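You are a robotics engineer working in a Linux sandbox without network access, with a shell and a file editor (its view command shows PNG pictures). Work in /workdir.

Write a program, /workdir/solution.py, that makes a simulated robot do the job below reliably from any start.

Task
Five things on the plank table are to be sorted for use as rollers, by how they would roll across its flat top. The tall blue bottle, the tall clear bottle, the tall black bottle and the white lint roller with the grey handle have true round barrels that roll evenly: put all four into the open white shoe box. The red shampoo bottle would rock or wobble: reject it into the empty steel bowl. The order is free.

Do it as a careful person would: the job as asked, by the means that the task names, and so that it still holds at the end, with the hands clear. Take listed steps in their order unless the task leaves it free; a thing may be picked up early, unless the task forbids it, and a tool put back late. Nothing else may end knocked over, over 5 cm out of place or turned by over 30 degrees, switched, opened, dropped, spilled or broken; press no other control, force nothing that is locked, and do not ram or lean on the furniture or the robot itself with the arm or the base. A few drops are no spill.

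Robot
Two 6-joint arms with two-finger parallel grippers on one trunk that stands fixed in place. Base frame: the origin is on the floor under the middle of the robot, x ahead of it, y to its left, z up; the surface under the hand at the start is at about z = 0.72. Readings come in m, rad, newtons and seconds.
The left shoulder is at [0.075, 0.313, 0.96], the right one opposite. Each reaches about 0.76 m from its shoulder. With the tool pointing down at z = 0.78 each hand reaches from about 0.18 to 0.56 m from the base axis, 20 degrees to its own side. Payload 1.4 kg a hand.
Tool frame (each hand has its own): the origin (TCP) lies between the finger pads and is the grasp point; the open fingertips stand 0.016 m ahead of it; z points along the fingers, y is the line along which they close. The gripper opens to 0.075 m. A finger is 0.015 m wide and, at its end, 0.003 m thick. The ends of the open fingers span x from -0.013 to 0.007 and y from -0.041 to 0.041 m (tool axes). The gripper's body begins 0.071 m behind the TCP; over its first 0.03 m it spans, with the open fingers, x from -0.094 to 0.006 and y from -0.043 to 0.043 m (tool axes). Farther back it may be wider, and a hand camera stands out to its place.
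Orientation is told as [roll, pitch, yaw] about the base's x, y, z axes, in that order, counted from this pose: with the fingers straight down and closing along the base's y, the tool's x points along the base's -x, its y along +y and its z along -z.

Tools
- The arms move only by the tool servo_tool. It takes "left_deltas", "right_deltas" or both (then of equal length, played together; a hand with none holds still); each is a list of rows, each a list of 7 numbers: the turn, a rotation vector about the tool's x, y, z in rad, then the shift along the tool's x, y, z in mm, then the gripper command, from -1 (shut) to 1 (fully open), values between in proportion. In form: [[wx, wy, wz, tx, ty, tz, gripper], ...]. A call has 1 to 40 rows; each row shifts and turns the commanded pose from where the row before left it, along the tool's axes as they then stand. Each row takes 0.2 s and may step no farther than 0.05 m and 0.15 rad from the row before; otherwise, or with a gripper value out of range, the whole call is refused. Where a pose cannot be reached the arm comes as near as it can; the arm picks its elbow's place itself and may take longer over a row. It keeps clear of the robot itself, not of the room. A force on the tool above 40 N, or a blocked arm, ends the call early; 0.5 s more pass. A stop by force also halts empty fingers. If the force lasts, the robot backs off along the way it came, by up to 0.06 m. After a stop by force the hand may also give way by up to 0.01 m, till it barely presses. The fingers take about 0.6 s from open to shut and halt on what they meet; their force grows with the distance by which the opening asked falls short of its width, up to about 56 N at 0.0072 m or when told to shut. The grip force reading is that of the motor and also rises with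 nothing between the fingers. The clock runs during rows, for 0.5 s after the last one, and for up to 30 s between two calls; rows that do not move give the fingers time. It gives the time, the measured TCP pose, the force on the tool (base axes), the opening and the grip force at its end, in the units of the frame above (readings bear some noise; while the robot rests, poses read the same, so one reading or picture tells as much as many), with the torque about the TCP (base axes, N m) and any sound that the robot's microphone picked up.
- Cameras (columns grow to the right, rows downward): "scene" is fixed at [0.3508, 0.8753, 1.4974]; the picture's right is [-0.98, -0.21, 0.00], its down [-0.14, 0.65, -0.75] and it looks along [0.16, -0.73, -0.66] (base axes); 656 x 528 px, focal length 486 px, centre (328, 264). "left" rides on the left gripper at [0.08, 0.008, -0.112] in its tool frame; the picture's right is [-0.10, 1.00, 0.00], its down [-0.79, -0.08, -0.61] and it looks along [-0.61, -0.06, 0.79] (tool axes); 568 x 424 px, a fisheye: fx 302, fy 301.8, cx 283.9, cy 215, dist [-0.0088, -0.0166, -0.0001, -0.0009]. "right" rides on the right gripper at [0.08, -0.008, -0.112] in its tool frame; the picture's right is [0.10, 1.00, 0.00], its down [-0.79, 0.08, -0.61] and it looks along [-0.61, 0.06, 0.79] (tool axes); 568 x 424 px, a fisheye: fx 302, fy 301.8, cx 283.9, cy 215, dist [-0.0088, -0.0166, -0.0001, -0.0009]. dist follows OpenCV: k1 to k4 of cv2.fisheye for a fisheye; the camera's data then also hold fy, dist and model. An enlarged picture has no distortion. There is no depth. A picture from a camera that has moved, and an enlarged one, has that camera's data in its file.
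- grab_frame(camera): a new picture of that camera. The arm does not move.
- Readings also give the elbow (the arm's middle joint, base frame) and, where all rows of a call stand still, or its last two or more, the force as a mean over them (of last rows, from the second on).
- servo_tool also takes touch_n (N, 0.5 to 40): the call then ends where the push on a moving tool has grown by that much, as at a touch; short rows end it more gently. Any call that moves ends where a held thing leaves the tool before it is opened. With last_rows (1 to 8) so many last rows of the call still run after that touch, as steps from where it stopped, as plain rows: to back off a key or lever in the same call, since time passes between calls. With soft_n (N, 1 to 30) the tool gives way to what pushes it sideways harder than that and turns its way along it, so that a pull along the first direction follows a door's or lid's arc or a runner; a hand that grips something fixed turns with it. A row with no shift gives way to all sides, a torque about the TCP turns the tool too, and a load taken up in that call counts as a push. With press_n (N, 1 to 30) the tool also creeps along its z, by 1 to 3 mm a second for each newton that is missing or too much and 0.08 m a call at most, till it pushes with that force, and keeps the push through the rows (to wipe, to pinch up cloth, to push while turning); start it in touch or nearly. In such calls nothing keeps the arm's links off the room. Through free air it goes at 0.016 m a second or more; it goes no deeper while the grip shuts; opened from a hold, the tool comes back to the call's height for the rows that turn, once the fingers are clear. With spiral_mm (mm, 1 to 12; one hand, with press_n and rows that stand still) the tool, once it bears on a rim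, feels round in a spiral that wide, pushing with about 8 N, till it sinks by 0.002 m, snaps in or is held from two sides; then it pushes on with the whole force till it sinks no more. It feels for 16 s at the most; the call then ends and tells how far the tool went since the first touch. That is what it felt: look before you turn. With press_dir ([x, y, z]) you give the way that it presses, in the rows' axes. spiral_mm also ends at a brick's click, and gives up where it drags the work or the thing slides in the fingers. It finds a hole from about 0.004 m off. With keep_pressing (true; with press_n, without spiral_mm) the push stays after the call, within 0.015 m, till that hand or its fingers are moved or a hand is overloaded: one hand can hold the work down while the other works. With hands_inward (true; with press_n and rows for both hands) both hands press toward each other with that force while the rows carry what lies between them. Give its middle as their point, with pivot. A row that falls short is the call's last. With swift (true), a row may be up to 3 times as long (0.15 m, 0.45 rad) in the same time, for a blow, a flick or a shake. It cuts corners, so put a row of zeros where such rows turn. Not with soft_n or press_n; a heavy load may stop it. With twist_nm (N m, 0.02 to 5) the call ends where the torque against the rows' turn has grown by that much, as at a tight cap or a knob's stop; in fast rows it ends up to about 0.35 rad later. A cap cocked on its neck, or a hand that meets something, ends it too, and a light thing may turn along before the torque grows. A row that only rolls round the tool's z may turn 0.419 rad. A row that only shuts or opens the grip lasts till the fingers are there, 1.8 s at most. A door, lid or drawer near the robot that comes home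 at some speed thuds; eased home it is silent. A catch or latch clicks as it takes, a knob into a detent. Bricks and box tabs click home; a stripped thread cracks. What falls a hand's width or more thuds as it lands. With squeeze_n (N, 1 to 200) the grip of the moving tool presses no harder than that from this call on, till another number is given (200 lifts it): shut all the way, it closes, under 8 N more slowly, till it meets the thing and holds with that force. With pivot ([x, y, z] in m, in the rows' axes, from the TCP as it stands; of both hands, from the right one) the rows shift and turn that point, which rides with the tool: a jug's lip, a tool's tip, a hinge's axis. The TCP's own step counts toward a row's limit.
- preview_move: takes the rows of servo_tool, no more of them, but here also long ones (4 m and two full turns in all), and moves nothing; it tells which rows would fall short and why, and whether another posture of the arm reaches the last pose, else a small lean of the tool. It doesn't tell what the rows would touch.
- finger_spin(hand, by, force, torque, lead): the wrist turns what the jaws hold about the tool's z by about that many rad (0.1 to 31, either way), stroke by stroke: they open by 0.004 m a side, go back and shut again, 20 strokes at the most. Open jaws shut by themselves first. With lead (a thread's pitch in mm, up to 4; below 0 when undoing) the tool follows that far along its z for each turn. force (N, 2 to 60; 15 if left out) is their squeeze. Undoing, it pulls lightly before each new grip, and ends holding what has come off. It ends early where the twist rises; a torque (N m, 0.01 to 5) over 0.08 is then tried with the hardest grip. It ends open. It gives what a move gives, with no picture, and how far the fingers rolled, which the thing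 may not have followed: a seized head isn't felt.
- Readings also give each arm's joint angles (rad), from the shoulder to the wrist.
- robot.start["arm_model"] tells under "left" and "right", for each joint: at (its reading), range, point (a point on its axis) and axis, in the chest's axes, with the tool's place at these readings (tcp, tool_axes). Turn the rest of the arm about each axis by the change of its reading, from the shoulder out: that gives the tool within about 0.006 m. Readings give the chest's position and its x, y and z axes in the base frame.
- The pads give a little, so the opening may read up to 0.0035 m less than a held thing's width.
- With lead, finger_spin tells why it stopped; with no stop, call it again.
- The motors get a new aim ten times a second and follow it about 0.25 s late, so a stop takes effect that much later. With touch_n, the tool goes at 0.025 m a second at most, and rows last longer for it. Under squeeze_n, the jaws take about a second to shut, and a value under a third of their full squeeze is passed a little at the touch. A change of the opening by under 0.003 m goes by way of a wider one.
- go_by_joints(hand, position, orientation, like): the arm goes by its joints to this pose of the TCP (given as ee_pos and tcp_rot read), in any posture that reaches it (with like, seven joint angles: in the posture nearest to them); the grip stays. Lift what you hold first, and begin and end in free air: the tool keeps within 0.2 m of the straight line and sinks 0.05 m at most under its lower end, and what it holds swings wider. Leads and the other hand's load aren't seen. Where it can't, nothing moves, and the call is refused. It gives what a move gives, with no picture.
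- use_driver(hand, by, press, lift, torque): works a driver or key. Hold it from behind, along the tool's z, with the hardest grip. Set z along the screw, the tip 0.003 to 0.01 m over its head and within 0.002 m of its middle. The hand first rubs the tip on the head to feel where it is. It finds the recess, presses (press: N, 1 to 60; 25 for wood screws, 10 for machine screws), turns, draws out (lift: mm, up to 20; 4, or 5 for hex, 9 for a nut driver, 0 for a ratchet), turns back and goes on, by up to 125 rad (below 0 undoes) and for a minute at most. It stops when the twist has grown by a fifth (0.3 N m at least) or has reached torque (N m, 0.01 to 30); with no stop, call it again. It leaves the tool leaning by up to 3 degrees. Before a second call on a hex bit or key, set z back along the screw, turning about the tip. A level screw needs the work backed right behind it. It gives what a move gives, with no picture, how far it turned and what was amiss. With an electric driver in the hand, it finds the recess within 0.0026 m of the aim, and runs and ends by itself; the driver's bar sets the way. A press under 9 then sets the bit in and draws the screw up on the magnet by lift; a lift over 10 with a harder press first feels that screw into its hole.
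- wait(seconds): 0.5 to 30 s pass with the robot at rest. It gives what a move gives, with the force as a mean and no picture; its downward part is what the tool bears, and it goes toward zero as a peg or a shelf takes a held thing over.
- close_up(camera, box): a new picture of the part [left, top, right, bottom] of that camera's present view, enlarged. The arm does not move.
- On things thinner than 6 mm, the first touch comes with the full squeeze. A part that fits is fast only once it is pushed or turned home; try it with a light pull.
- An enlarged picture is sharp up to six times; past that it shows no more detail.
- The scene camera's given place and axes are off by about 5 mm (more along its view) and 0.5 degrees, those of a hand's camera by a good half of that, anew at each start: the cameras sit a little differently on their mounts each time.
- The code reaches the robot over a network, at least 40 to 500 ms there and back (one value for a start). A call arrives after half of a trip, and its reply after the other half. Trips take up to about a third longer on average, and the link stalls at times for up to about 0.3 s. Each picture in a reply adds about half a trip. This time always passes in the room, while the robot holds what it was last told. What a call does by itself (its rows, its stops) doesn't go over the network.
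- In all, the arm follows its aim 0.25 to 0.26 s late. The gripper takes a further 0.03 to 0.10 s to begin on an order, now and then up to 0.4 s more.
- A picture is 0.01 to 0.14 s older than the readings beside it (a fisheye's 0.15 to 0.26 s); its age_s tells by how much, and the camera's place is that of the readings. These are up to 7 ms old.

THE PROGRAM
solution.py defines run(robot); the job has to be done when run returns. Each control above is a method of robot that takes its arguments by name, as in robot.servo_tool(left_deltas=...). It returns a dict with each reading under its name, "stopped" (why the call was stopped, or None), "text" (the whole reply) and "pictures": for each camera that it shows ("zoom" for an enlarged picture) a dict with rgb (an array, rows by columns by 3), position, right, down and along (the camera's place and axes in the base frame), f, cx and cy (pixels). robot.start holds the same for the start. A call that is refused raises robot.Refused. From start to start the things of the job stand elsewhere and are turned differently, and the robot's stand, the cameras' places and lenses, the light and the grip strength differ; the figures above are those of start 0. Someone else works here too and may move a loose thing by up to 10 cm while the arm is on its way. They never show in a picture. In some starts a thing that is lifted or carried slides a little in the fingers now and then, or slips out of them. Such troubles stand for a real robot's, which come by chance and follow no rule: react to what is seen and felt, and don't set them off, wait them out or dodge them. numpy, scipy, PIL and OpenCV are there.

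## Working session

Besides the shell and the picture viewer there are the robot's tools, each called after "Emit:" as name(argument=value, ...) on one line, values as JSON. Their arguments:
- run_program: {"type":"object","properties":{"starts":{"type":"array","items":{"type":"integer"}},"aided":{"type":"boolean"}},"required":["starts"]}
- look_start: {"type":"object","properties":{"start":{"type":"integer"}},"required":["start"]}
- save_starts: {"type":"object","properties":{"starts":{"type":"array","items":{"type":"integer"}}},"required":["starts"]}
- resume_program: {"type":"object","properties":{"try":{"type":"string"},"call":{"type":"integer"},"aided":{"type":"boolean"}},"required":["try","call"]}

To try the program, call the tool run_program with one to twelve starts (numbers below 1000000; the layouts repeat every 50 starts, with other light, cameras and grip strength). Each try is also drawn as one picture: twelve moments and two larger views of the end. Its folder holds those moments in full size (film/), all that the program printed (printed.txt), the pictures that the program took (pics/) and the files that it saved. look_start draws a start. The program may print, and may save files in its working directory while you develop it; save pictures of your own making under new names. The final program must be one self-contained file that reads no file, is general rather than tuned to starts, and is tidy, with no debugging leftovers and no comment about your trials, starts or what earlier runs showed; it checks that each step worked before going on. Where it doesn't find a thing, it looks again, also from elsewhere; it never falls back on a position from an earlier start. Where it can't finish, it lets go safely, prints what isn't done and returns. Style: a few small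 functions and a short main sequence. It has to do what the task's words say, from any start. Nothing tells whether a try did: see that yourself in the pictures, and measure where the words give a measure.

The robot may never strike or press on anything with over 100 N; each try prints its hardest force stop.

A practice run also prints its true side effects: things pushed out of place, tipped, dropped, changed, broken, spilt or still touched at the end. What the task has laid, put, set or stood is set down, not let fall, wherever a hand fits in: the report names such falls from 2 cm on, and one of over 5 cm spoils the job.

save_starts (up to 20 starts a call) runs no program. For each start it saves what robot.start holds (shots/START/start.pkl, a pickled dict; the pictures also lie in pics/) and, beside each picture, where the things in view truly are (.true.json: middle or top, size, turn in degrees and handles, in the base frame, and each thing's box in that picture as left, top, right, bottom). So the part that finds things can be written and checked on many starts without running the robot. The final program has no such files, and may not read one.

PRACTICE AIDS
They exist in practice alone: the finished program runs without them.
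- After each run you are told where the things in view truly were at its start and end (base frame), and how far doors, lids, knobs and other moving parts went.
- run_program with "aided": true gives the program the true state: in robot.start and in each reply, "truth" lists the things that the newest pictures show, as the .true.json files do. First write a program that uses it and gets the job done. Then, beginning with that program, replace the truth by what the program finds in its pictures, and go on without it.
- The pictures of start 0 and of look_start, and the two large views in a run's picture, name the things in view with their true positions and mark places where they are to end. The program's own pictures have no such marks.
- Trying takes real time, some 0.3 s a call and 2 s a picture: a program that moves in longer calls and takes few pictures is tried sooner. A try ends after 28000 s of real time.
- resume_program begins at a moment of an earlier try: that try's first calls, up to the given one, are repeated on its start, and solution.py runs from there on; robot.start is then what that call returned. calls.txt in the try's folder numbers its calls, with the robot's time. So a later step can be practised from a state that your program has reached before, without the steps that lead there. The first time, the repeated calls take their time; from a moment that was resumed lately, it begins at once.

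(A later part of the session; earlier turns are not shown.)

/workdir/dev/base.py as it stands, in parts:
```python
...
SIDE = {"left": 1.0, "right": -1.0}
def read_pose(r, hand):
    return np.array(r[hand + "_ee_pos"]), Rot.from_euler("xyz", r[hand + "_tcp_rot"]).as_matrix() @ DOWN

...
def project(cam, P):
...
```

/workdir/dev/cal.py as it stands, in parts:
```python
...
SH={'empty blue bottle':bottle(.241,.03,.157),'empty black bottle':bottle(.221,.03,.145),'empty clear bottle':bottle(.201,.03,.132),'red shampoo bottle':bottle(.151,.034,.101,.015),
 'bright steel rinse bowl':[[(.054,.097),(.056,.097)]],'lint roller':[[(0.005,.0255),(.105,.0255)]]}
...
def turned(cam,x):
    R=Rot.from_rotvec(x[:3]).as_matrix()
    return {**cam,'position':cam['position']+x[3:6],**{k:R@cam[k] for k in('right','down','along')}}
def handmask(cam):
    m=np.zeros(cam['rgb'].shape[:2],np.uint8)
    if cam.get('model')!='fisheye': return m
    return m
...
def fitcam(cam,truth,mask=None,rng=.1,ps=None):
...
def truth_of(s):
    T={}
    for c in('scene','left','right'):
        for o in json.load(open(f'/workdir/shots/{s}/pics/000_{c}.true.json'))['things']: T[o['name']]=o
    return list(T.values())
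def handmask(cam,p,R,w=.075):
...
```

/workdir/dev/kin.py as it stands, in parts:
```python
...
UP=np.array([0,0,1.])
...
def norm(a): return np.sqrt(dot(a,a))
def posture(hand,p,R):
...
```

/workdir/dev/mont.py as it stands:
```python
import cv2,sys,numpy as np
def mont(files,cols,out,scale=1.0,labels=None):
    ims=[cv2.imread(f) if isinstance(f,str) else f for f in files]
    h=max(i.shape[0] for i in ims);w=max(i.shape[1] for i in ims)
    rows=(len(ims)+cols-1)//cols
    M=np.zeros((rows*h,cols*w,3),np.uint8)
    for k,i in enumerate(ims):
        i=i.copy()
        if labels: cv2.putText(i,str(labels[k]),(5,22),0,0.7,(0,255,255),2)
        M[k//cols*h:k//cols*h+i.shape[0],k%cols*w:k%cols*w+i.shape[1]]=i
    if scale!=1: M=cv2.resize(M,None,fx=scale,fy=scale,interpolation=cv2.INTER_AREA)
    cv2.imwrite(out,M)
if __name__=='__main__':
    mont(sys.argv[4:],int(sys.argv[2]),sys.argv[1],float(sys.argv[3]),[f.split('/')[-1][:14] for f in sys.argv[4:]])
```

```bash
cd /workdir && cat > dev/t2.py <<'E'
import sys; sys.path.insert(0,'/workdir/dev')
from cal import *
from kin import posture
from mont import mont
np.set_printoptions(suppress=True,linewidth=200)
for s in (10,13):
    log=pickle.load(open(f'runs/005_start{s}/log.pkl','rb'));ims=[];lab=[]
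    for tag,h,rd,r in log:
        cam=list(r['pictures'].values())[0];p,R=read_pose(rd,h)
        if tag in('cal','roller','pre.5'):
            x,q,X=fitcam(cam,truth_of(s),handmask(cam,p,R),rng=.12)
            tcp=cam['position']+x[3:]+Rot.from_rotvec(x[:3]).apply(p-cam['position'])
            print(s,h,p.round(2),posture(h,p,R)[0].round(1),'rot(tool)',np.degrees(R.T@x[:3]).round(1),'tcp',((tcp-p)*1000).round(),'tool',(R.T@(tcp-p)*1000).round(),round(q,2))
        ims.append((255*(cam['rgb'][...,::-1]/255.)**.7).astype(np.uint8));lab.append(tag)
    if s==10: mont([ims[i] for i in(0,1,8,9,19,20,21,22,23,24,25,27)],4,'dev/m1.png',.8,[lab[i] for i in(0,1,8,9,19,20,21,22,23,24,25,27)]);Z=ims[17:19]
    else: mont(Z+ims[17:19],2,'dev/m2.png',1)
E
python3 dev/t2.py
```

```text
10 left [0.3  0.25 1.1 ] [-0.2 -0.2  1.5  1.4 -0.   0. ] rot(tool) [-0.1 -1.2 -1.2] tcp [ 1. -5. -2.] tool [-2. -4.  2.] 0.93
10 left [0.25 0.35 1.06] [ 0.3 -0.4  1.8  1.4 -0.3  0.8] rot(tool) [-0.6 -1.  -0.8] tcp [ 6. -2. -3.] tool [-4.  1.  5.] 0.9
10 left [0.36 0.15 1.15] [-0.5  0.   1.1  1.4  0.  -0.1] rot(tool) [-0.6 -0.5 -1.4] tcp [-1. -7.  4.] tool [-4. -7. -3.] 0.9
10 left [0.36 0.15 1.15] [-0.6  0.   1.1  1.4  0.3 -0.5] rot(tool) [-0.6 -0.6 -1.5] tcp [-2. -9.  4.] tool [-1. -9. -5.] 0.84
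10 left [0.45 0.3  1.1 ] [-0.1  0.1  1.3  1.2  0.1  1.2] rot(tool) [-1.2 -0.3 -1.1] tcp [-1. -4. -1.] tool [-4. -3.  0.] 0.87
10 left [0.3  0.25 1.1 ] [-0.2 -0.2  1.5  1.4 -0.   0.1] rot(tool) [-0.3 -1.2 -1.2] tcp [ 2. -4. -1.] tool [-2. -3.  2.] 0.91
10 left [0.55 0.1  1.1 ] [-0.4  0.6  0.8  1.   0.1 -0.1] rot(tool) [-0.4 -1.  -0.7] tcp [-2. -2.  5.] tool [-2. -2. -4.] 0.95
10 left [0.3  0.25 1.1 ] [-0.2 -0.2  1.5  1.4 -0.   0. ] rot(tool) [-0.2 -1.3 -1. ] tcp [ 1. -5. -1.] tool [-1. -5.  2.] 0.92
10 right [ 0.3  -0.25  1.1 ] [ 0.2 -0.2  1.5  1.4  0.  -0.1] rot(tool) [-0.2 -3.3 -4.7] tcp [-5.  6. 10.] tool [ -1.   7. -10.] 0.95
10 right [ 0.25 -0.35  1.06] [-0.3 -0.4  1.8  1.4  0.3 -0.8] rot(tool) [ 1.7 -2.7 -5.5] tcp [-2. -5.  8.] tool [ 0. -3. -9.] 0.92
10 right [ 0.36 -0.15  1.15] [ 0.5  0.   1.1  1.4 -0.   0.1] rot(tool) [-0.6 -3.  -4.7] tcp [-7.  8. 10.] tool [ -3.  10. -10.] 0.89
10 right [ 0.36 -0.15  1.15] [ 0.6  0.1  1.1  1.4 -0.3  0.5] rot(tool) [-1.8 -2.7 -3.9] tcp [-8. 10.  9.] tool [  1.  10. -12.] 0.91
10 right [ 0.45 -0.3   1.1 ] [ 0.1  0.1  1.3  1.2 -0.1 -1.2] rot(tool) [ 2.2 -1.9 -4.8] tcp [-2.  3. 11.] tool [ -4.  -3. -11.] 0.94
10 right [ 0.3  -0.25  1.1 ] [ 0.2 -0.2  1.5  1.4  0.  -0.1] rot(tool) [-0.2 -3.4 -4.7] tcp [-5.  5.  9.] tool [ -0.   6. -10.] 0.93
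10 right [ 0.55 -0.1   1.1 ] [ 0.4  0.6  0.8  1.  -0.1  0.1] rot(tool) [-0.5 -3.6 -5.1] tcp [-7. 18.  2.] tool [-0. 19. -2.] 0.88
10 right [ 0.3  -0.25  1.1 ] [ 0.2 -0.2  1.5  1.4  0.  -0. ] rot(tool) [-0.3 -3.4 -4.9] tcp [-5.  6. 10.] tool [ -0.   7. -10.] 0.94
10 left [0.46 0.45 0.98] [ 0.3  0.6  1.1  1.3 -0.1  0.3] rot(tool) [ 0.4 -1.3 -0.8] tcp [ 4. -4. -6.] tool [-2. -4.  6.] 0.83
10 left [0.43 0.22 1.  ] [-0.2  0.1  1.6  0.9 -0.   0. ] rot(tool) [-0.2 -1.1 -1.3] tcp [-0. -3. -2.] tool [ 1. -3.  2.] 0.89
13 left [0.3  0.25 1.1 ] [-0.2 -0.2  1.5  1.4 -0.   0. ] rot(tool) [ 0.6 -2.  -0.2] tcp [-2. -3.  3.] tool [-0. -3. -3.] 0.9
13 left [0.25 0.35 1.06] [ 0.3 -0.4  1.8  1.4 -0.3  0.8] rot(tool) [-1.1 -1.4  0.6] tcp [-0.  1.  8.] tool [-2.  1. -7.] 0.89
13 left [0.36 0.15 1.15] [-0.5  0.   1.1  1.4  0.  -0.1] rot(tool) [ 0.5 -1.7 -0.5] tcp [-7. -3. 10.] tool [ -1.  -6. -11.] 0.87
13 left [0.36 0.15 1.15] [-0.6  0.   1.1  1.4  0.3 -0.5] rot(tool) [ 1.1 -1.  -1.1] tcp [-8. -5. 10.] tool [  1.  -5. -13.] 0.81
13 left [0.45 0.3  1.1 ] [-0.1  0.1  1.3  1.2  0.1  1.2] rot(tool) [-1.8  0.3  0.5] tcp [ -2. -12.  15.] tool [-13.   2. -14.] 0.86
13 left [0.3  0.25 1.1 ] [-0.2 -0.2  1.5  1.4 -0.   0.1] rot(tool) [ 0.5 -2.  -0.1] tcp [-1. -2.  5.] tool [-1. -2. -5.] 0.88
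13 left [0.55 0.1  1.1 ] [-0.4  0.6  0.7  1.   0.1 -0.1] rot(tool) [ 0.8  2.6 -4.3] tcp [ 3.  4. -7.] tool [4. 5. 6.] 0.47
13 left [0.3  0.25 1.1 ] [-0.2 -0.2  1.5  1.4 -0.   0. ] rot(tool) [ 0.7 -2.1 -0. ] tcp [-2. -3.  4.] tool [-0. -3. -4.] 0.9
13 right [ 0.3  -0.25  1.1 ] [ 0.2 -0.2  1.5  1.4  0.  -0. ] rot(tool) [-0.9  3.5 -4.2] tcp [-3. -1. -0.] tool [ 3.  0. -1.] 0.93
13 right [ 0.25 -0.35  1.06] [-0.3 -0.4  1.8  1.4  0.3 -0.8] rot(tool) [-2.6  1.8 -3.3] tcp [-0.  6.  3.] tool [-3.  5. -1.] 0.92
13 right [ 0.36 -0.15  1.15] [ 0.5  0.   1.1  1.4 -0.   0.1] rot(tool) [-0.5  3.7 -4.2] tcp [-2. -6. -3.] tool [ 5. -5.  0.] 0.91
13 right [ 0.36 -0.15  1.15] [ 0.6  0.1  1.1  1.4 -0.3  0.5] rot(tool) [ 0.6  3.7 -5.2] tcp [-2. -5. -5.] tool [ 4. -5.  2.] 0.9
13 right [ 0.45 -0.3   1.1 ] [ 0.1  0.1  1.3  1.2 -0.1 -1.2] rot(tool) [-3.4  0.8 -4.6] tcp [-0.  1. -3.] tool [-0.  2.  3.] 0.93
13 right [ 0.3  -0.25  1.1 ] [ 0.2 -0.2  1.5  1.4  0.  -0.1] rot(tool) [-0.8  3.5 -4. ] tcp [-3. -1.  1.] tool [ 3. -0. -2.] 0.93
13 right [ 0.55 -0.1   1.1 ] [ 0.4  0.6  0.7  1.  -0.1  0.1] rot(tool) [-0.7  2.8 -4.5] tcp [-5. -9. -9.] tool [11. -8.  1.] 0.84
13 right [ 0.3  -0.25  1.1 ] [ 0.2 -0.2  1.5  1.4  0.  -0. ] rot(tool) [-0.9  3.5 -4.2] tcp [-3.  0.  0.] tool [ 3.  1. -1.] 0.93
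13 left [0.46 0.33 0.98] [ 0.1  0.4  1.3  1.2 -0.   0.1] rot(tool) [ 0.2 -1.9 -0.2] tcp [-1. -2.  5.] tool [-0. -2. -5.] 0.89
13 left [0.38 0.14 1.01] [-0.5  0.   1.7  0.9  0.  -0. ] rot(tool) [ 0.6 -1.8 -0.3] tcp [-3. -3.  4.] tool [-1. -4. -4.] 0.81
```

View /workdir/dev/m1.png

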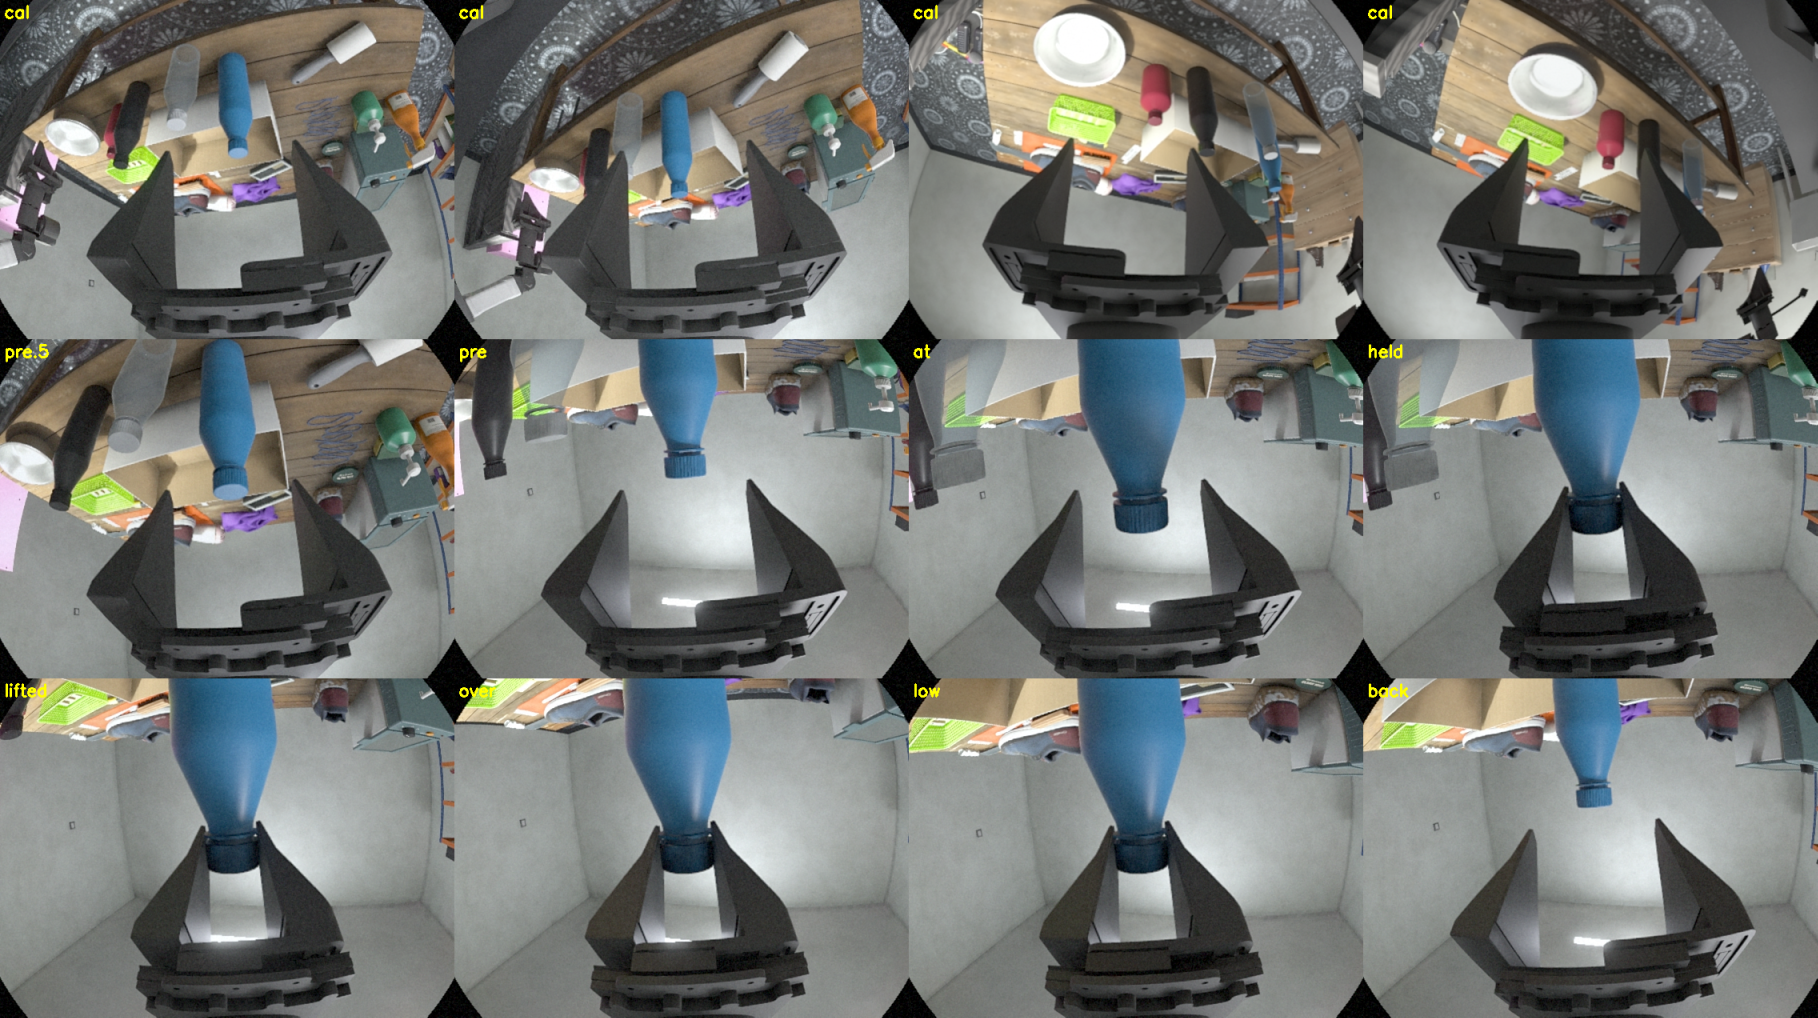

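View /workdir/dev/m2.png

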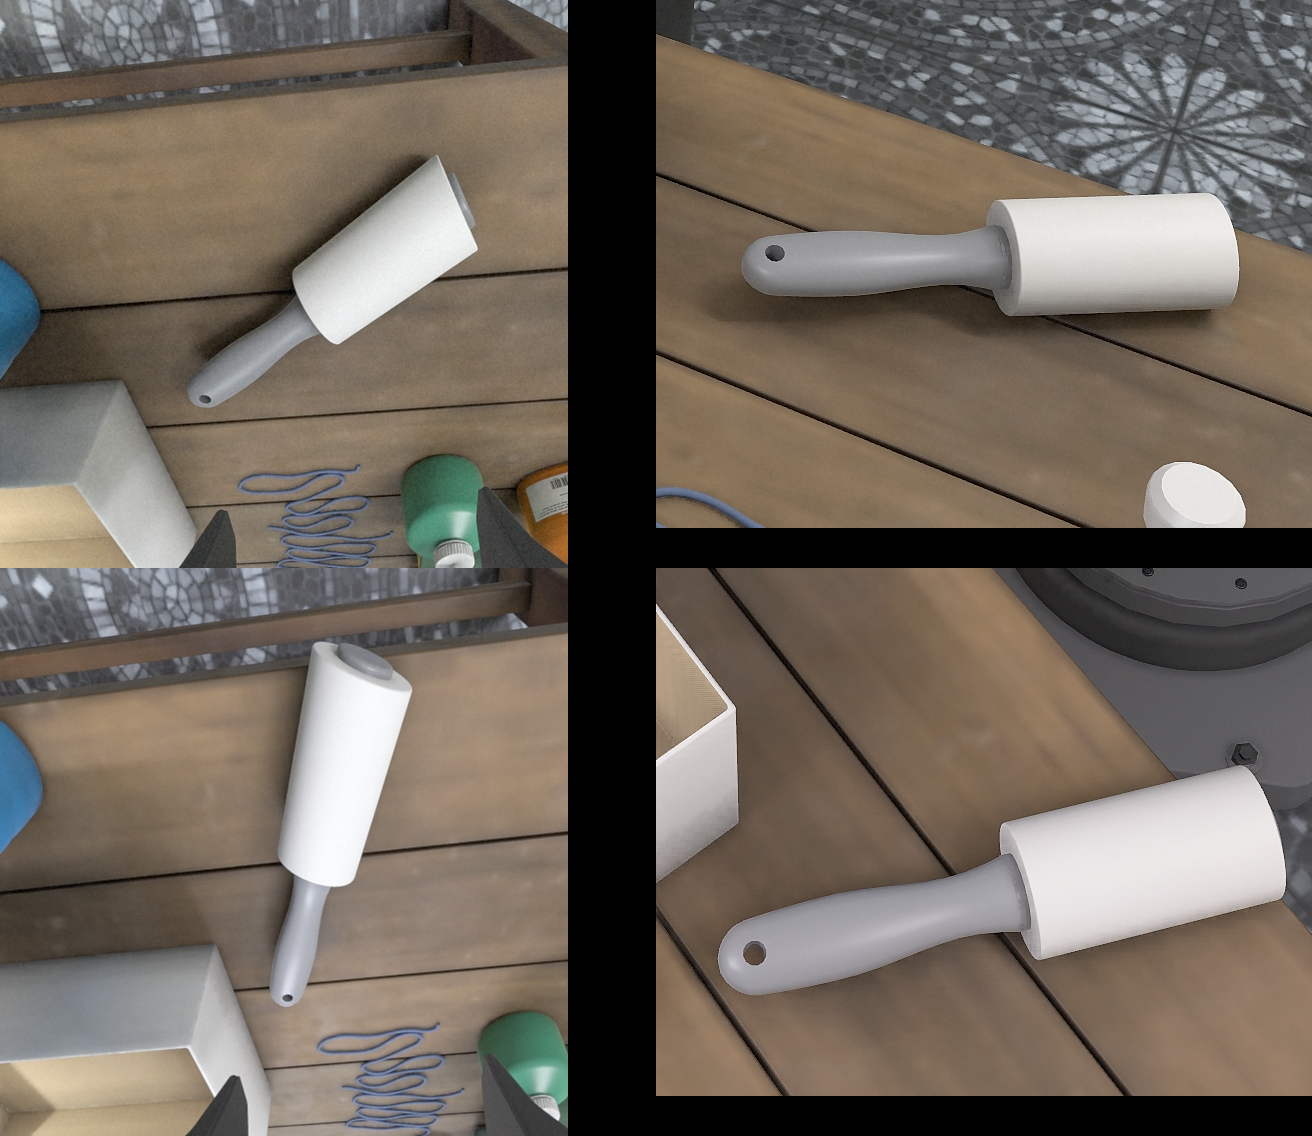

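```bash
cd /workdir && cat >> dev/kin.py <<'E'
def forward(hand,q):
    """frames: returns tcp, axes"""
    R=Rot.from_euler('z',q[0]).as_matrix();p=np.array([.06,.3*SIDE[hand],.96])+R@[.02,0,0]
    for a,l in((q[1],.264),(q[2]-.24,.2522),(q[3]+.24,.074)):
        R=R@Rot.from_euler('y',a).as_matrix();p=p+R[:,2]*l
    R=R@Rot.from_euler('XZ',[-q[4],q[5]]).as_matrix()
    return p+R@[.044,0,.1662],R
E
cat > dev/t3.py <<'E'
import sys; sys.path.insert(0,'/workdir/dev')
from cal import *
from kin import posture,forward
np.set_printoptions(suppress=True,linewidth=200)
for s in (10,13):
  log=pickle.load(open(f'runs/005_start{s}/log.pkl','rb'))
  for H in SIDE:
    D=[]
    for tag,h,rd,r in log:
        cam=list(r['pictures'].values())[0];p,R=read_pose(rd,h)
        if tag in('cal','roller','pre.5') and h==H:
            x,q,X=fitcam(cam,truth_of(s),handmask(cam,p,R),rng=.12)
            if q>.7: D.append((posture(h,p,R)[0],p,R,cam['position'],x))
    def res(o):
        out=[]
        for q,p,R,c,x in D:
            p0,R0=forward(H,q);p1,R1=forward(H,q+o[:6]);dR=R1@R0.T
            c1=p1+dR@(c-p0)+R@o[9:12];dR=dR@Rot.from_rotvec(R@o[6:9]).as_matrix()
            out.append(np.r_[np.degrees(R.T@(Rot.from_rotvec(x[:3])*Rot.from_matrix(dR).inv()).as_rotvec())/.3,R.T@(c+x[3:]-c1)/.002])
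        return np.r_[np.ravel(out),o[:6]/.1,o[6:9]/.005,o[9:]/.003]
    o=least_squares(res,np.zeros(12)).x
    print(s,H,'fk',np.abs(forward(H,D[1][0])[0]-D[1][1]).max().round(5),np.abs(forward(H,D[1][0])[1]-D[1][2]).max().round(5),'offs',np.degrees(o[:9]).round(2),(o[9:]*1000).round(1))
    r=res(o)[:-12].reshape(-1,6)*[.3,.3,.3,2,2,2];print(' rms',np.sqrt((r**2).mean(0)).round(2),'max',np.abs(r).max(0).round(1))
E
python3 dev/t3.py
cat > dev/t4.py <<'E'
import sys; sys.path.insert(0,'/workdir/dev')
from kin import *
np.set_printoptions(suppress=True,linewidth=220)
def balls(g):
    B=[]
    for s in(-1,1):
        B+=[(0,s*(g+.002),.009,.008),(-.004,s*(g+.004),-.008,.011),(-.003,s*(g+.011),-.03,.011),(-.025,s*(g+.005),-.03,.011),(-.003,s*(g+.024),-.056,.011),(-.03,s*(g+.012),-.055,.015),(-.058,s*(g+.006),-.052,.012),(-.086,s*(g+.005),-.064,.011)]
        B+=[(x,s*.032,-.086,.018) for x in(-.01,-.044,-.078)]
    B+=[(-.01,0,-.086,.018),(-.078,0,-.086,.018),(-.044,0,-.12,.033),(-.044,0,-.16,.033),(-.044,0,-.195,.033),(.01,0,-.117,.008),(.035,0,-.115,.008),(.058,0,-.114,.008),(.084,0,-.117,.022)]
    return np.array(B)
def boxgap(P,c,yaw):
    d=P[...,:2]-c;u=np.abs(d@[np.cos(yaw),np.sin(yaw)])-.1535;v=np.abs(d@[-np.sin(yaw),np.cos(yaw)])-.0935
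    s=np.hypot(np.maximum(u,0),np.maximum(v,0))+np.minimum(np.maximum(u,v),0)
    return np.hypot(s,np.maximum(P[...,2]-.836,0))-.002
rng=np.random.default_rng(0)
RB=np.array([(0.012,.0255),(.05,.0255),(.095,.0255),(.14,.015),(.17,.015),(.203,.015)])
for c,yaw in(((.712,.055),1.57),((.712,.155),1.57),((.662,.105),1.57),((.612,.055),1.57),((.665,.207),0)):
  for incl in (0,.2):
    print('box',c,yaw,'incline',incl,' gamma',list(range(-20,201,20)))
    for h,g in((.03,.033),(.08,.033),(.125,.022),(.16,.022),(.195,.022)):
        row=[]
        for gam in np.radians(range(-20,201,20)):
            N=30000
            ya=yaw+rng.uniform(-.7,.7,N)+np.pi*rng.integers(0,2,N)
            ax=np.stack([np.cos(ya)*np.cos(incl),np.sin(ya)*np.cos(incl),np.sin(incl)+0*ya],1) # barrel end -> handle
            mid=np.c_[c+rng.uniform(-.06,.06,(N,2)),np.full(N,.724+.0255+.1085*np.sin(incl))];b=mid-.1085*ax
            side=np.cross(UP,ax);side/=norm(side)[:,None];dn=np.cross(side,ax)
            be=rng.uniform(-1.3,1.3,N)[:,None];n=np.cos(be)*dn+np.sin(be)*side
            z=np.cos(gam)*n-np.sin(gam)*ax;x=-np.cos(gam)*ax-np.sin(gam)*n
            if gam>np.pi/2: z=-np.cos(gam)*n-np.sin(gam)*ax;x=-np.cos(gam)*ax+np.sin(gam)*n
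            R=np.stack([x,np.cross(z,x),z],-1);p=b+h*ax
            q,sl,L=posture('left',p,R);ok=(sl>.02)&(posture('left',p+[0,0,.1]-.03*z,R)[1]>0)
            if not ok.any(): row.append(-99);continue
            B=balls(g);P=p[ok,None]+np.einsum('nij,kj->nki',R[ok],B[:,:3])
            gap=np.minimum((boxgap(P,c,yaw)-B[:,3]).min(1),(P[...,2]-.724-B[:,3]).min(1)+.02)
            Q=b[ok,None]+RB[:,:1]*ax[ok,None];gap=np.minimum(gap,(boxgap(Q,c,yaw)-RB[:,1]).min(1))
            row.append(int(gap.max()*1000))
        print('   h',h,np.array(row))
E
python3 dev/t4.py
```

```text
10 left fk 0.0 0.0 offs [ 0.02 -0.62  2.09 -2.31 -0.22 -1.15 -0.4  -0.16  0.06] [-1.2 -3.2 -4.2]
 rms [0.4  0.26 0.23 1.47 2.36 3.39] max [0.9 0.5 0.5 2.4 4.5 6.4]
10 right fk 0.0 0.0 offs [ 1.36 -0.04 -1.55 -1.12 -0.14 -3.53  0.07 -0.52 -0.13] [10.6  4.5 -2.7]
 rms [0.19 0.26 0.28 1.96 2.1  2.95] max [0.4 0.4 0.7 3.1 4.3 7.6]
13 left fk 0.0 0.0 offs [-1.35 -1.92  1.66 -2.01  0.45 -1.23  0.24  0.44 -0.08] [-0.7  3.4 -4.7]
 rms [0.29 0.48 0.3  2.83 2.   3.32] max [0.6 1.  0.8 7.5 4.2 5.2]
13 right fk 0.0 0.0 offs [-0.38  1.77 -2.15  3.65  0.83 -4.56 -0.02  0.21 -0.02] [-2.9  0.9  0.3]
 rms [0.13 0.28 0.12 1.76 2.18 1.16] max [0.2 0.7 0.2 3.7 3.9 2.3]
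box (0.712, 0.055) 1.57 incline 0  gamma [-20, 0, 20, 40, 60, 80, 100, 120, 140, 160, 180, 200]
   h 0.03 [ -3  -5 -10 -12 -18 -99 -12  -9  -8  -4  -4  -5]
   h 0.08 [ -6  -5  -6 -11 -15 -21 -11  -6  -8  -5  -5  -5]
   h 0.125 [ -6  -6  -7  -9 -12 -19  -8  -4  -6  -5  -6  -7]
   h 0.16 [ -6  -5  -4  -8 -10 -19  -8  -6   0  -3  -7 -10]
   h 0.195 [ -6  -5  -5  -4  -7 -20  -6  -7  -4   0  -7 -10]
box (0.712, 0.055) 1.57 incline 0.2  gamma [-20, 0, 20, 40, 60, 80, 100, 120, 140, 160, 180, 200]
   h 0.03 [  0   0  -8 -12 -18 -26 -10 -10  -4  -3  -5  -5]
   h 0.08 [ -3  -3  -2  -5 -12 -19  -1  -3  -3  -2  -1  -5]
   h 0.125 [  1   3   2   0 -11 -13   3  -1  -3   0   0  -9]
   h 0.16 [  6   7   6   0  -8  -9  -4   2  -1   5  -1 -11]
   h 0.195 [ 3  4 -2 -3 -6 -5 -4  3  6 10  6 -6]
box (0.712, 0.155) 1.57 incline 0  gamma [-20, 0, 20, 40, 60, 80, 100, 120, 140, 160, 180, 200]
   h 0.03 [  0   0  -7 -13 -17 -26 -11   0   4   1   4  -4]
   h 0.08 [  0   0  -6 -11 -14 -23 -12   2   6   5   4  -3]
   h 0.125 [  0   2  -7  -9 -10 -20  -7   0   2  -2   0  -6]
   h 0.16 [  2   1  -4  -6 -10 -20  -8  -5  -1   0   0  -9]
   h 0.195 [  4  -2  -4  -4  -9 -19  -6  -6  -2   0   1  -7]
box (0.712, 0.155) 1.57 incline 0.2  gamma [-20, 0, 20, 40, 60, 80, 100, 120, 140, 160, 180, 200]
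   h 0.03 [  0   0   1  -8 -17 -23  -4   7   8   8   0  -5]
   h 0.08 [ 10  11   7   1 -11 -18   4  10  12   9   6  -4]
   h 0.125 [ 16  18  15   6 -10 -11   2   5   6  10   9  -1]
   h 0.16 [22 12 10  2 -8 -7 -5  2  2 12 12  2]
   h 0.195 [15  6  0 -3 -4 -5 -4  0  8 13 16  7]
box (0.662, 0.105) 1.57 incline 0  gamma [-20, 0, 20, 40, 60, 80, 100, 120, 140, 160, 180, 200]
   h 0.03 [  2   7  10   6 -13 -22  -8  12  17  13   7  -2]
   h 0.08 [ 11  12  14   8 -13 -22  -8  11  18  12  12  14]
   h 0.125 [ 17  17  19  -3 -11 -19  -9   8   9  14  17  19]
   h 0.16 [ 17  11   3  -6 -10 -19  -9  -4   0   3  11  18]
   h 0.195 [  9  -1  -4  -5  -9 -19  -6  -5   0   3   8  12]
box (0.662, 0.105) 1.57 incline 0.2  gamma [-20, 0, 20, 40, 60, 80, 100, 120, 140, 160, 180, 200]
   h 0.03 [ 1  5 14 16  4 -4  9 25 19 13  2 -3]
   h 0.08 [13 18 24 25  3 -8 13 20 19 22 23 10]
   h 0.125 [ 25  20  24  17  -6 -10   9   7   7  20  25  24]
   h 0.16 [26 21 14  5 -8 -7 -1  4 11 15 22 25]
   h 0.195 [18  8  0 -3 -5 -5  0  9 20 21 23 22]
box (0.612, 0.055) 1.57 incline 0  gamma [-20, 0, 20, 40, 60, 80, 100, 120, 140, 160, 180, 200]
   h 0.03 [  7  10  15  14 -12 -21  -8  12  23  13   8  -2]
   h 0.08 [ 15  15  18  10 -13 -21  -8  11  21  16  16  17]
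   h 0.125 [ 20  19  20  -2 -11 -20 -11   8   9  16  20  22]
   h 0.16 [ 18  14   3  -5 -10 -19  -9  -4   1   2  14  20]
   h 0.195 [  9   0  -5  -5  -9 -19  -8  -5   0   7  13  20]
box (0.612, 0.055) 1.57 incline 0.2  gamma [-20, 0, 20, 40, 60, 80, 100, 120, 140, 160, 180, 200]
   h 0.03 [ 4  9 18 19  7  0  9 26 20 13  5 -4]
   h 0.08 [15 21 27 26  6 -6 15 26 23 25 21 11]
   h 0.125 [ 28  31  28  18  -6 -11  10   9  13  23  30  29]
   h 0.16 [27 21 12  3 -7 -8 -2  6 17 22 23 27]
   h 0.195 [22  8  0 -3 -4 -5  0  9 22 32 24 24]
box (0.665, 0.207) 0 incline 0  gamma [-20, 0, 20, 40, 60, 80, 100, 120, 140, 160, 180, 200]
   h 0.03 [  9   6  -6  -2 -13 -21  -8  12  15  -8 -11  -9]
   h 0.08 [  5  -3  -4  -3 -13 -21  -8  12  23   3 -10 -13]
   h 0.125 [ -1 -11 -12 -12 -13 -19  -9   8  11   9  -2  -9]
   h 0.16 [ -5 -11 -13 -10 -10 -19  -6  -4   2   3   7 -11]
   h 0.195 [ -9 -10  -9  -6  -9 -19  -6  -5   1  10  11   2]
box (0.665, 0.207) 0 incline 0.2  gamma [-20, 0, 20, 40, 60, 80, 100, 120, 140, 160, 180, 200]
   h 0.03 [  4  14   7   0   1  -1   9  24   1  -6 -13 -17]
   h 0.08 [ 13   5  -1   0   0  -4  12  24  17  -3 -12 -99]
   h 0.125 [ 18  -5  -1   0 -13  -9  11   9  13   9  -4 -17]
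   h 0.16 [ 11  -8  -3  -7  -7  -8  -1   7  20  19   6 -16]
   h 0.195 [-2 -7 -2 -5 -5 -4  0 11 28 21 10 -7]
```

```bash
cd /workdir && sed -n '1,/^RB=/p' dev/t4.py > dev/t5.py && cat >> dev/t5.py <<'E'
def grasps(ax,spin,gam):
    # ax: foot->top ; gam: angle of the foot direction from tool +x toward tool +z
    u=np.cross(ax,[.01,.02,1.] if abs(ax[2])<.7 else [1.,0,0]);u/=norm(u);v=np.cross(ax,u)
    y=np.cos(spin)[:,None]*u+np.sin(spin)[:,None]*v;n=np.cross(-ax,y)
    x=-ax*np.cos(gam)-n*np.sin(gam);z=-ax*np.sin(gam)+n*np.cos(gam)
    return np.stack([x,y,z],-1)
G=list(range(-40,221,20));spin=np.radians(np.arange(0,360,4))
print(' '*52,np.array(G))
for c,yaw in(((.712,.055),1.57),((.712,.155),1.57),((.662,.105),1.57),((.612,.055),1.57),((.665,.207),0)):
  Rz=Rot.from_euler('z',yaw).as_matrix()
  for su in(-1,1):
   for sv in(-1,1):
    d=Rz@[su,sv,0]/2**.5;lean=.38
    ax=d*np.sin(lean)+UP*np.cos(lean)
    b=np.r_[c,.724]+Rz@[su*(.1515-.058),sv*(.0915-.058),.006]
    row=[]
    for gam in np.radians(G):
        R=grasps(ax,spin,gam);p=b+.18*ax+0*R[...,0]
        sl=np.minimum(posture('left',p,R)[1],posture('left',p+[0,0,.13],R)[1])
        B=balls(.025);P=p[:,None]+np.einsum('nij,kj->nki',R,B[:,:3]);gap=(boxgap(P,c,yaw)-B[:,3]).min(1)
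        row.append(int(100*np.where(gap>.015,sl,-1).max()))
    print(str((c,b[:2].round(2))).ljust(52),np.array(row))
print('pick on the table, by direction of the barrel')
for c in((.45,.35),(.53,.38),(.58,.43)):
  for yaw in range(-180,180,30):
    ax=-np.array([np.cos(np.radians(yaw)),np.sin(np.radians(yaw)),0]);b=np.r_[c,.7455]-.1085*ax;row=[]
    for gam in np.radians(G):
        R=grasps(ax,spin,gam);p=b+.18*ax+0*R[...,0]
        sl=np.minimum(posture('left',p,R)[1],posture('left',p+[0,0,.06],R)[1])
        B=balls(.03);P=p[:,None]+np.einsum('nij,kj->nki',R,B[:,:3]);gap=(P[...,2]-.72-B[:,3]).min(1)
        row.append(int(100*np.where((gap>.006)&(np.abs(R[:,2,1])<.45),sl,-1).max()))
    print(str((c,yaw)).ljust(52),' '.join('%4d'%v if v>0 else '   .' for v in row))
E
python3 dev/t5.py
```

```text
                                                     [-40 -20   0  20  40  60  80 100 120 140 160 180 200 220]
((0.712, 0.055), array([ 0.75, -0.04]))              [ -31  -31  -31  -31  -31  -31  -31  -39  -31  -31  -31 -100 -100 -100]
((0.712, 0.055), array([ 0.68, -0.04]))              [-100  -31   70   44  -31  -31  -31  -31  -31  -31  -31  -33 -100 -100]
((0.712, 0.055), array([0.75, 0.15]))                [ -31   33  -31  -31  -31  -31  -31  -33  -31  -31  -31  -31 -100 -100]
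((0.712, 0.055), array([0.68, 0.15]))                [-100 -100   30   73  102   36  -31  -28    1   11  -31 -100 -100 -100]
((0.712, 0.155), array([0.75, 0.06]))                [ -31  -31  -31  -31  -31  -31  -31  -40  -31  -31  -31  -91 -100 -100]
((0.712, 0.155), array([0.68, 0.06]))                [-100   -1   55   88   24  -31  -31  -31  -31  -29  -30  -61 -100 -100]
((0.712, 0.155), array([0.75, 0.25]))                [ -31   44  -31  -31  -31  -31  -31  -36  -31  -31  -31  -36 -100 -100]
((0.712, 0.155), array([0.68, 0.25]))                [-100 -100   34   80  102   34  -31  -31    5   17   18 -100 -100 -100]
((0.662, 0.105), array([0.7 , 0.01]))                [ -31  -10  -31  -31  -31  -31  -33  -42  -31  -31  -37  -98 -100 -100]
((0.662, 0.105), array([0.63, 0.01]))                [-100    9   47   92   35  -31  -31  -31  -31  -18  -31  -45 -100 -100]
((0.662, 0.105), array([0.7, 0.2]))                  [ -31   66   42  -31  -31  -31  -31  -37  -31  -31  -31  -31 -100 -100]
((0.662, 0.105), array([0.63, 0.2 ]))                [-100 -100   24   72  103   76  -31   13   27   33   30 -100 -100 -100]
((0.612, 0.055), array([ 0.65, -0.04]))              [  25   26  -31  -31  -31  -31  -34  -43  -31  -31  -31 -100 -100 -100]
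((0.612, 0.055), array([ 0.58, -0.04]))              [ -49   20   43   89   34  -31  -31  -31  -31  -23  -31  -31 -100 -100]
((0.612, 0.055), array([0.65, 0.15]))                [   5   58   76   24  -31  -31  -31  -37  -31  -31  -31  -31 -100 -100]
((0.612, 0.055), array([0.58, 0.15]))                [-100 -100   11   62   89  102   34   30   37   43   26 -100 -100 -100]
((0.665, 0.207), array([0.57, 0.17]))                [-100 -100   19   81  103   68  -31    4   20   28   -8  -85 -100 -100]
((0.665, 0.207), array([0.57, 0.24]))                [-100 -100   17   64   91   99   33   26   35   43   34 -100 -100 -100]
((0.665, 0.207), array([0.76, 0.17]))                [ -31  -16  -31  -31  -31  -31  -31  -39  -31  -31  -31  -76 -100 -100]
((0.665, 0.207), array([0.76, 0.24]))                [   1   30  -31  -31  -31  -31  -31  -35  -31  -31  -31  -34 -100 -100]
pick on the table, by direction of the barrel
((0.45, 0.35), -180)                                   98   98   27    .    .    .    .    .    .    .    .    .    .    .
((0.45, 0.35), -150)                                  102  103   34    .    .    .    .    .    .    .    .    .    .    .
((0.45, 0.35), -120)                                   92  100   58    .    .    .    .    .    .    .    .    .    .    .
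((0.45, 0.35), -90)                                    51   63   74   51   18    .    .    .    .    .    .   15   28   41
((0.45, 0.35), -60)                                     .    8   25   40   56    .    .    .    .   37   54   68   65   39
((0.45, 0.35), -30)                                     .    .    .    .    .    .    .    .    .   65   89   82   44    2
((0.45, 0.35), 0)                                       .    .    .    .    .    .    .    .    .   36   70   79   33    .
((0.45, 0.35), 30)                                      .    .    .    .    .    .    .    .    .   49   76   79   39    .
((0.45, 0.35), 60)                                      .    .    .   12   23    .    .    .    .   72   83   85   56   15
((0.45, 0.35), 90)                                     18   36   51   67   54    .    .    .    .    5   25   40   56   68
((0.45, 0.35), 120)                                    81   90   64   26    .    .    .    .    .    .    .    .    .    6
((0.45, 0.35), 150)                                    97  100   46    .    .    .    .    .    .    .    .    .    .    .
((0.53, 0.38), -180)                                  100   29    .    .    .    .    .    .    .    .    .    .    .    .
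((0.53, 0.38), -150)                                  100   36    .    .    .    .    .    .    .    .    .    .    .    .
((0.53, 0.38), -120)                                   97   52    .    .    .    .    .    .    .    .    .    .    .    .
((0.53, 0.38), -90)                                    56   65   40    .    .    .    .    .    .    .    .   12   23   31
((0.53, 0.38), -60)                                     .   10   23   35   48    .    .    .    .   41   53   60   40    4
((0.53, 0.38), -30)                                     .    .    .    .    .    .    .    .    .   88  101   60   11    .
((0.53, 0.38), 0)                                       .    .    .    .    .    .    .    .    .   73  109   58    .    .
((0.53, 0.38), 30)                                      .    .    .    .    .    .    .    .    .   83  109   57    .    .
((0.53, 0.38), 60)                                      .    .    .    .    3    .    .    .    .   83   91   64   24    .
((0.53, 0.38), 90)                                     13   29   42   55   40    .    .    .    .   17   33   46   52   34
((0.53, 0.38), 120)                                    79   59   10    .    .    .    .    .    .    .    .    .    3    7
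((0.53, 0.38), 150)                                   103   42    .    .    .    .    .    .    .    .    .    .    .    .
((0.58, 0.43), -180)                                   58    .    .    .    .    .    .    .    .    .    .    .    .    .
((0.58, 0.43), -150)                                   56    .    .    .    .    .    .    .    .    .    .    .    .    .
((0.58, 0.43), -120)                                   62    .    .    .    .    .    .    .    .    .    .    .    .    .
((0.58, 0.43), -90)                                    46    .    .    .    .    .    .    .    .    .    .    .   13   19
((0.58, 0.43), -60)                                     .   12   28   33   19    .    .    .    .   35   31   11    .    .
((0.58, 0.43), -30)                                     .    .    .    .    .    .    .    .    .   89   78   25    .    .
((0.58, 0.43), 0)                                       .    .    .    .    .    .    .    .    .  104   97   28    .    .
((0.58, 0.43), 30)                                      .    .    .    .    .    .    .    .    .  104   98   24    .    .
((0.58, 0.43), 60)                                      .    .    .    .    .    .    .    .    .   89   79   30    .    .
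((0.58, 0.43), 90)                                      1   14   28   27    5    .    .    .    .   31   28   13    .    .
((0.58, 0.43), 120)                                    46    .    .    .    .    .    .    .    .    .    .    .   10   15
((0.58, 0.43), 150)                                    59    .    .    .    .    .    .    .    .    .    .    .    .    .
```

```bash
cd /workdir && cat > dev/t6.py <<'E'
import sys; sys.path.insert(0,'/workdir/dev')
from cal import *
from mont import mont
np.set_printoptions(suppress=True,linewidth=200)
D={};cams={}
for s in range(30):
    d=pickle.load(open(f'shots/{s}/start.pkl','rb'));T=truth_of(s);TT={o['name']:o for o in T}
    for h in('scene','left','right'):
        cam=d['pictures'][h]
        if h=='scene': m=np.zeros(cam['rgb'].shape[:2],np.uint8);x,q,X=fitcam(cam,T,rng=.02)
        else:
            p,R=read_pose(d,h);m=handmask(cam,p,R);x,q,X=fitcam(cam,T,m)
        if q<.6: continue
        c=turned(cam,x);cams[s,h]=x
        F=cv2.GaussianBlur(np.log(cam['rgb'].astype(np.float32)+8),(0,0),1.2)
        def col(P):
            uv=project(c,P).astype(int);H,W=m.shape
            ok=(uv[:,0]>0)&(uv[:,0]<W)&(uv[:,1]>0)&(uv[:,1]<H);uv=uv[ok];uv=uv[m[uv[:,1],uv[:,0]]==0]
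            return F[uv[:,1],uv[:,0]]
        g=np.array([[x,y,.72] for x in np.arange(.46,.8,.02) for y in np.arange(-.45,.5,.02)])
        w=col(g);wood=np.median(w,0)
        f=lambda C:np.stack([C.mean(-1),C[...,0]-C[...,2],C[...,1]-(C[...,0]+C[...,2])/2],-1)
        D.setdefault('woodabs',[]).append((s,h,f(wood)[None]));D.setdefault('wood',[]).append((s,h,f(w-wood)))
        for n,o in TT.items():
            if n not in SH and n!='shoe box':continue
            cc=np.array(o['centre']);L={}
            if n=='lint roller':
                y=np.radians(o['yaw']);a=-np.array([np.cos(y),np.sin(y),0]);b=cc-.1085*a
                L={'barrel':b+np.outer(np.linspace(.02,.09,8),a),'handle':b+np.outer(np.linspace(.13,.19,8),a)}
            elif n=='shoe box':
                Rz=Rot.from_euler('z',o['yaw'],degrees=True);e=Rz.inv().apply(c['position']-cc);sy=np.sign(e[1])
                if abs(e[1])>.25:L={'box':cc+Rz.apply([[u,.0955*sy,z] for u in np.linspace(-.14,.14,15) for z in(-.03,.03)]),'card':cc+Rz.apply([[u,-.09*sy,.04] for u in np.linspace(-.13,.13,15)])}
            elif 'bowl' in n: L={'bowl':cc+[[.075*np.cos(t),.075*np.sin(t),.028] for t in np.arange(0,6.2,.3)]}
            else:
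                H=o['size'][2];L={n.split()[1]:np.array([[cc[0],cc[1],.72+z] for z in np.linspace(.02,H-.04,10)])}
                if 'clear' in n: L['cap']=np.array([[cc[0],cc[1],.72+z] for z in (.192,.196,.2)])
            for k,P in L.items():
                C=col(P)
                if len(C)>2: D.setdefault(k,[]).append((s,h,f(C-wood)))
pickle.dump(cams,open('dev/cams.pkl','wb'))
for k,v in D.items():
    for sc in(0,1):
        M=np.array([np.median(c,0) for s,h,c in v if (h=='scene')==sc]) if k!='wood' else np.vstack([c for s,h,c in v if (h=='scene')==sc])
        print(k.ljust(8),'scene' if sc else 'hand ',len(M),*[np.percentile(M[:,i],[3,15,50,85,97]).round(2) for i in range(3)])
E
python3 dev/t6.py
```

```text
woodabs  hand  60 [4.16 4.31 4.46 4.59 4.74] [0.06 0.15 0.3  0.44 0.58] [-0.08 -0.04 -0.01  0.03  0.05]
woodabs  scene 30 [4.42 4.51 4.58 4.7  4.76] [0.13 0.24 0.39 0.49 0.55] [0.03 0.05 0.11 0.25 0.31]
wood     hand  27357 [-1.21 -0.7  -0.01  0.54  0.99] [-1.3  -0.38 -0.06  0.22  0.54] [-0.54 -0.04  0.02  0.09  0.44]
wood     scene 24051 [-0.99 -0.5  -0.04  0.42  0.77] [-0.51 -0.4  -0.06  0.18  0.97] [-0.36 -0.24 -0.07  0.03  0.91]
barrel   hand  44 [-0.6   0.51  0.82  1.02  1.11] [-1.37 -0.46 -0.31 -0.19 -0.12] [-0.04 -0.02  0.01  0.05  0.21]
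barrel   scene 30 [-0.36 -0.15  0.55  0.75  0.79] [-0.48 -0.43 -0.38 -0.18  0.05] [-0.31 -0.24 -0.11 -0.05 -0.03]
handle   hand  45 [-0.04  0.25  0.46  0.62  0.69] [-0.99 -0.49 -0.36 -0.22 -0.18] [-0.06 -0.03 -0.    0.03  0.06]
handle   scene 30 [-0.45 -0.14  0.21  0.37  0.64] [-0.67 -0.49 -0.43 -0.26  0.1 ] [-0.32 -0.24 -0.12 -0.06 -0.03]
box      hand  54 [-1.08 -0.88 -0.08  0.22  0.37] [-1.11 -0.46 -0.35 -0.23 -0.15] [-0.05 -0.03  0.01  0.05  0.22]
box      scene 23 [0.08 0.2  0.35 0.43 0.48] [-0.49 -0.46 -0.4  -0.32 -0.17] [-0.32 -0.27 -0.18 -0.07 -0.05]
card     hand  10 [0.04 0.37 0.45 0.55 0.57] [-0.08 -0.06  0.1   0.27  0.33] [-0.01  0.05  0.09  0.14  0.23]
card     scene 23 [-0.18 -0.12 -0.01  0.08  0.11] [-0.07 -0.04  0.02  0.09  0.25] [-0.26 -0.21 -0.13 -0.02  0.01]
black    hand  53 [-1.58 -1.46 -1.11 -0.77 -0.11] [-0.5  -0.43 -0.33 -0.22  0.03] [-0.24 -0.05 -0.01  0.04  0.07]
black    scene 30 [-1.37 -1.33 -1.04 -0.38 -0.27] [-0.5  -0.45 -0.33 -0.21 -0.13] [-0.29 -0.22 -0.12 -0.06 -0.03]
clear    hand  37 [-1.17 -0.47 -0.03  0.08  0.19] [-1.   -0.49 -0.32 -0.23 -0.15] [-0.09 -0.03  0.02  0.05  0.18]
clear    scene 30 [-1.35 -0.39 -0.18 -0.02  0.08] [-0.64 -0.56 -0.45 -0.33 -0.16] [-0.28 -0.22 -0.11 -0.05 -0.03]
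cap      hand  28 [0.26 0.65 0.76 0.81 0.91] [-0.39 -0.35 -0.29 -0.2  -0.13] [-0.05 -0.03  0.    0.03  0.05]
cap      scene 30 [0.08 0.21 0.42 0.64 0.74] [-0.55 -0.52 -0.45 -0.39 -0.24] [-0.31 -0.26 -0.12 -0.06 -0.05]
blue     hand  30 [-0.98 -0.91 -0.34 -0.14 -0.05] [-1.6  -1.55 -1.45 -1.33 -0.34] [0.05 0.17 0.24 0.3  0.33]
blue     scene 30 [-0.8  -0.46 -0.28 -0.08 -0.01] [-1.71 -1.61 -1.27 -0.82 -0.66] [-0.25 -0.18 -0.03  0.13  0.19]
shampoo  hand  53 [-1.06 -0.79 -0.53 -0.25 -0.04] [-0.3   0.08  0.4   0.54  0.67] [-0.75 -0.71 -0.62 -0.31 -0.01]
shampoo  scene 30 [-0.83 -0.71 -0.43 -0.25  0.18] [0.11 0.27 0.37 0.47 0.49] [-0.88 -0.8  -0.74 -0.58 -0.17]
bowl     hand  57 [-0.37  0.63  0.92  1.07  1.2 ] [-0.55 -0.47 -0.32 -0.16  0.15] [-0.27 -0.03  0.01  0.05  0.09]
bowl     scene 30 [0.38 0.48 0.63 0.73 0.8 ] [-0.51 -0.47 -0.43 -0.36 -0.19] [-0.3  -0.23 -0.1  -0.03 -0.02]
```

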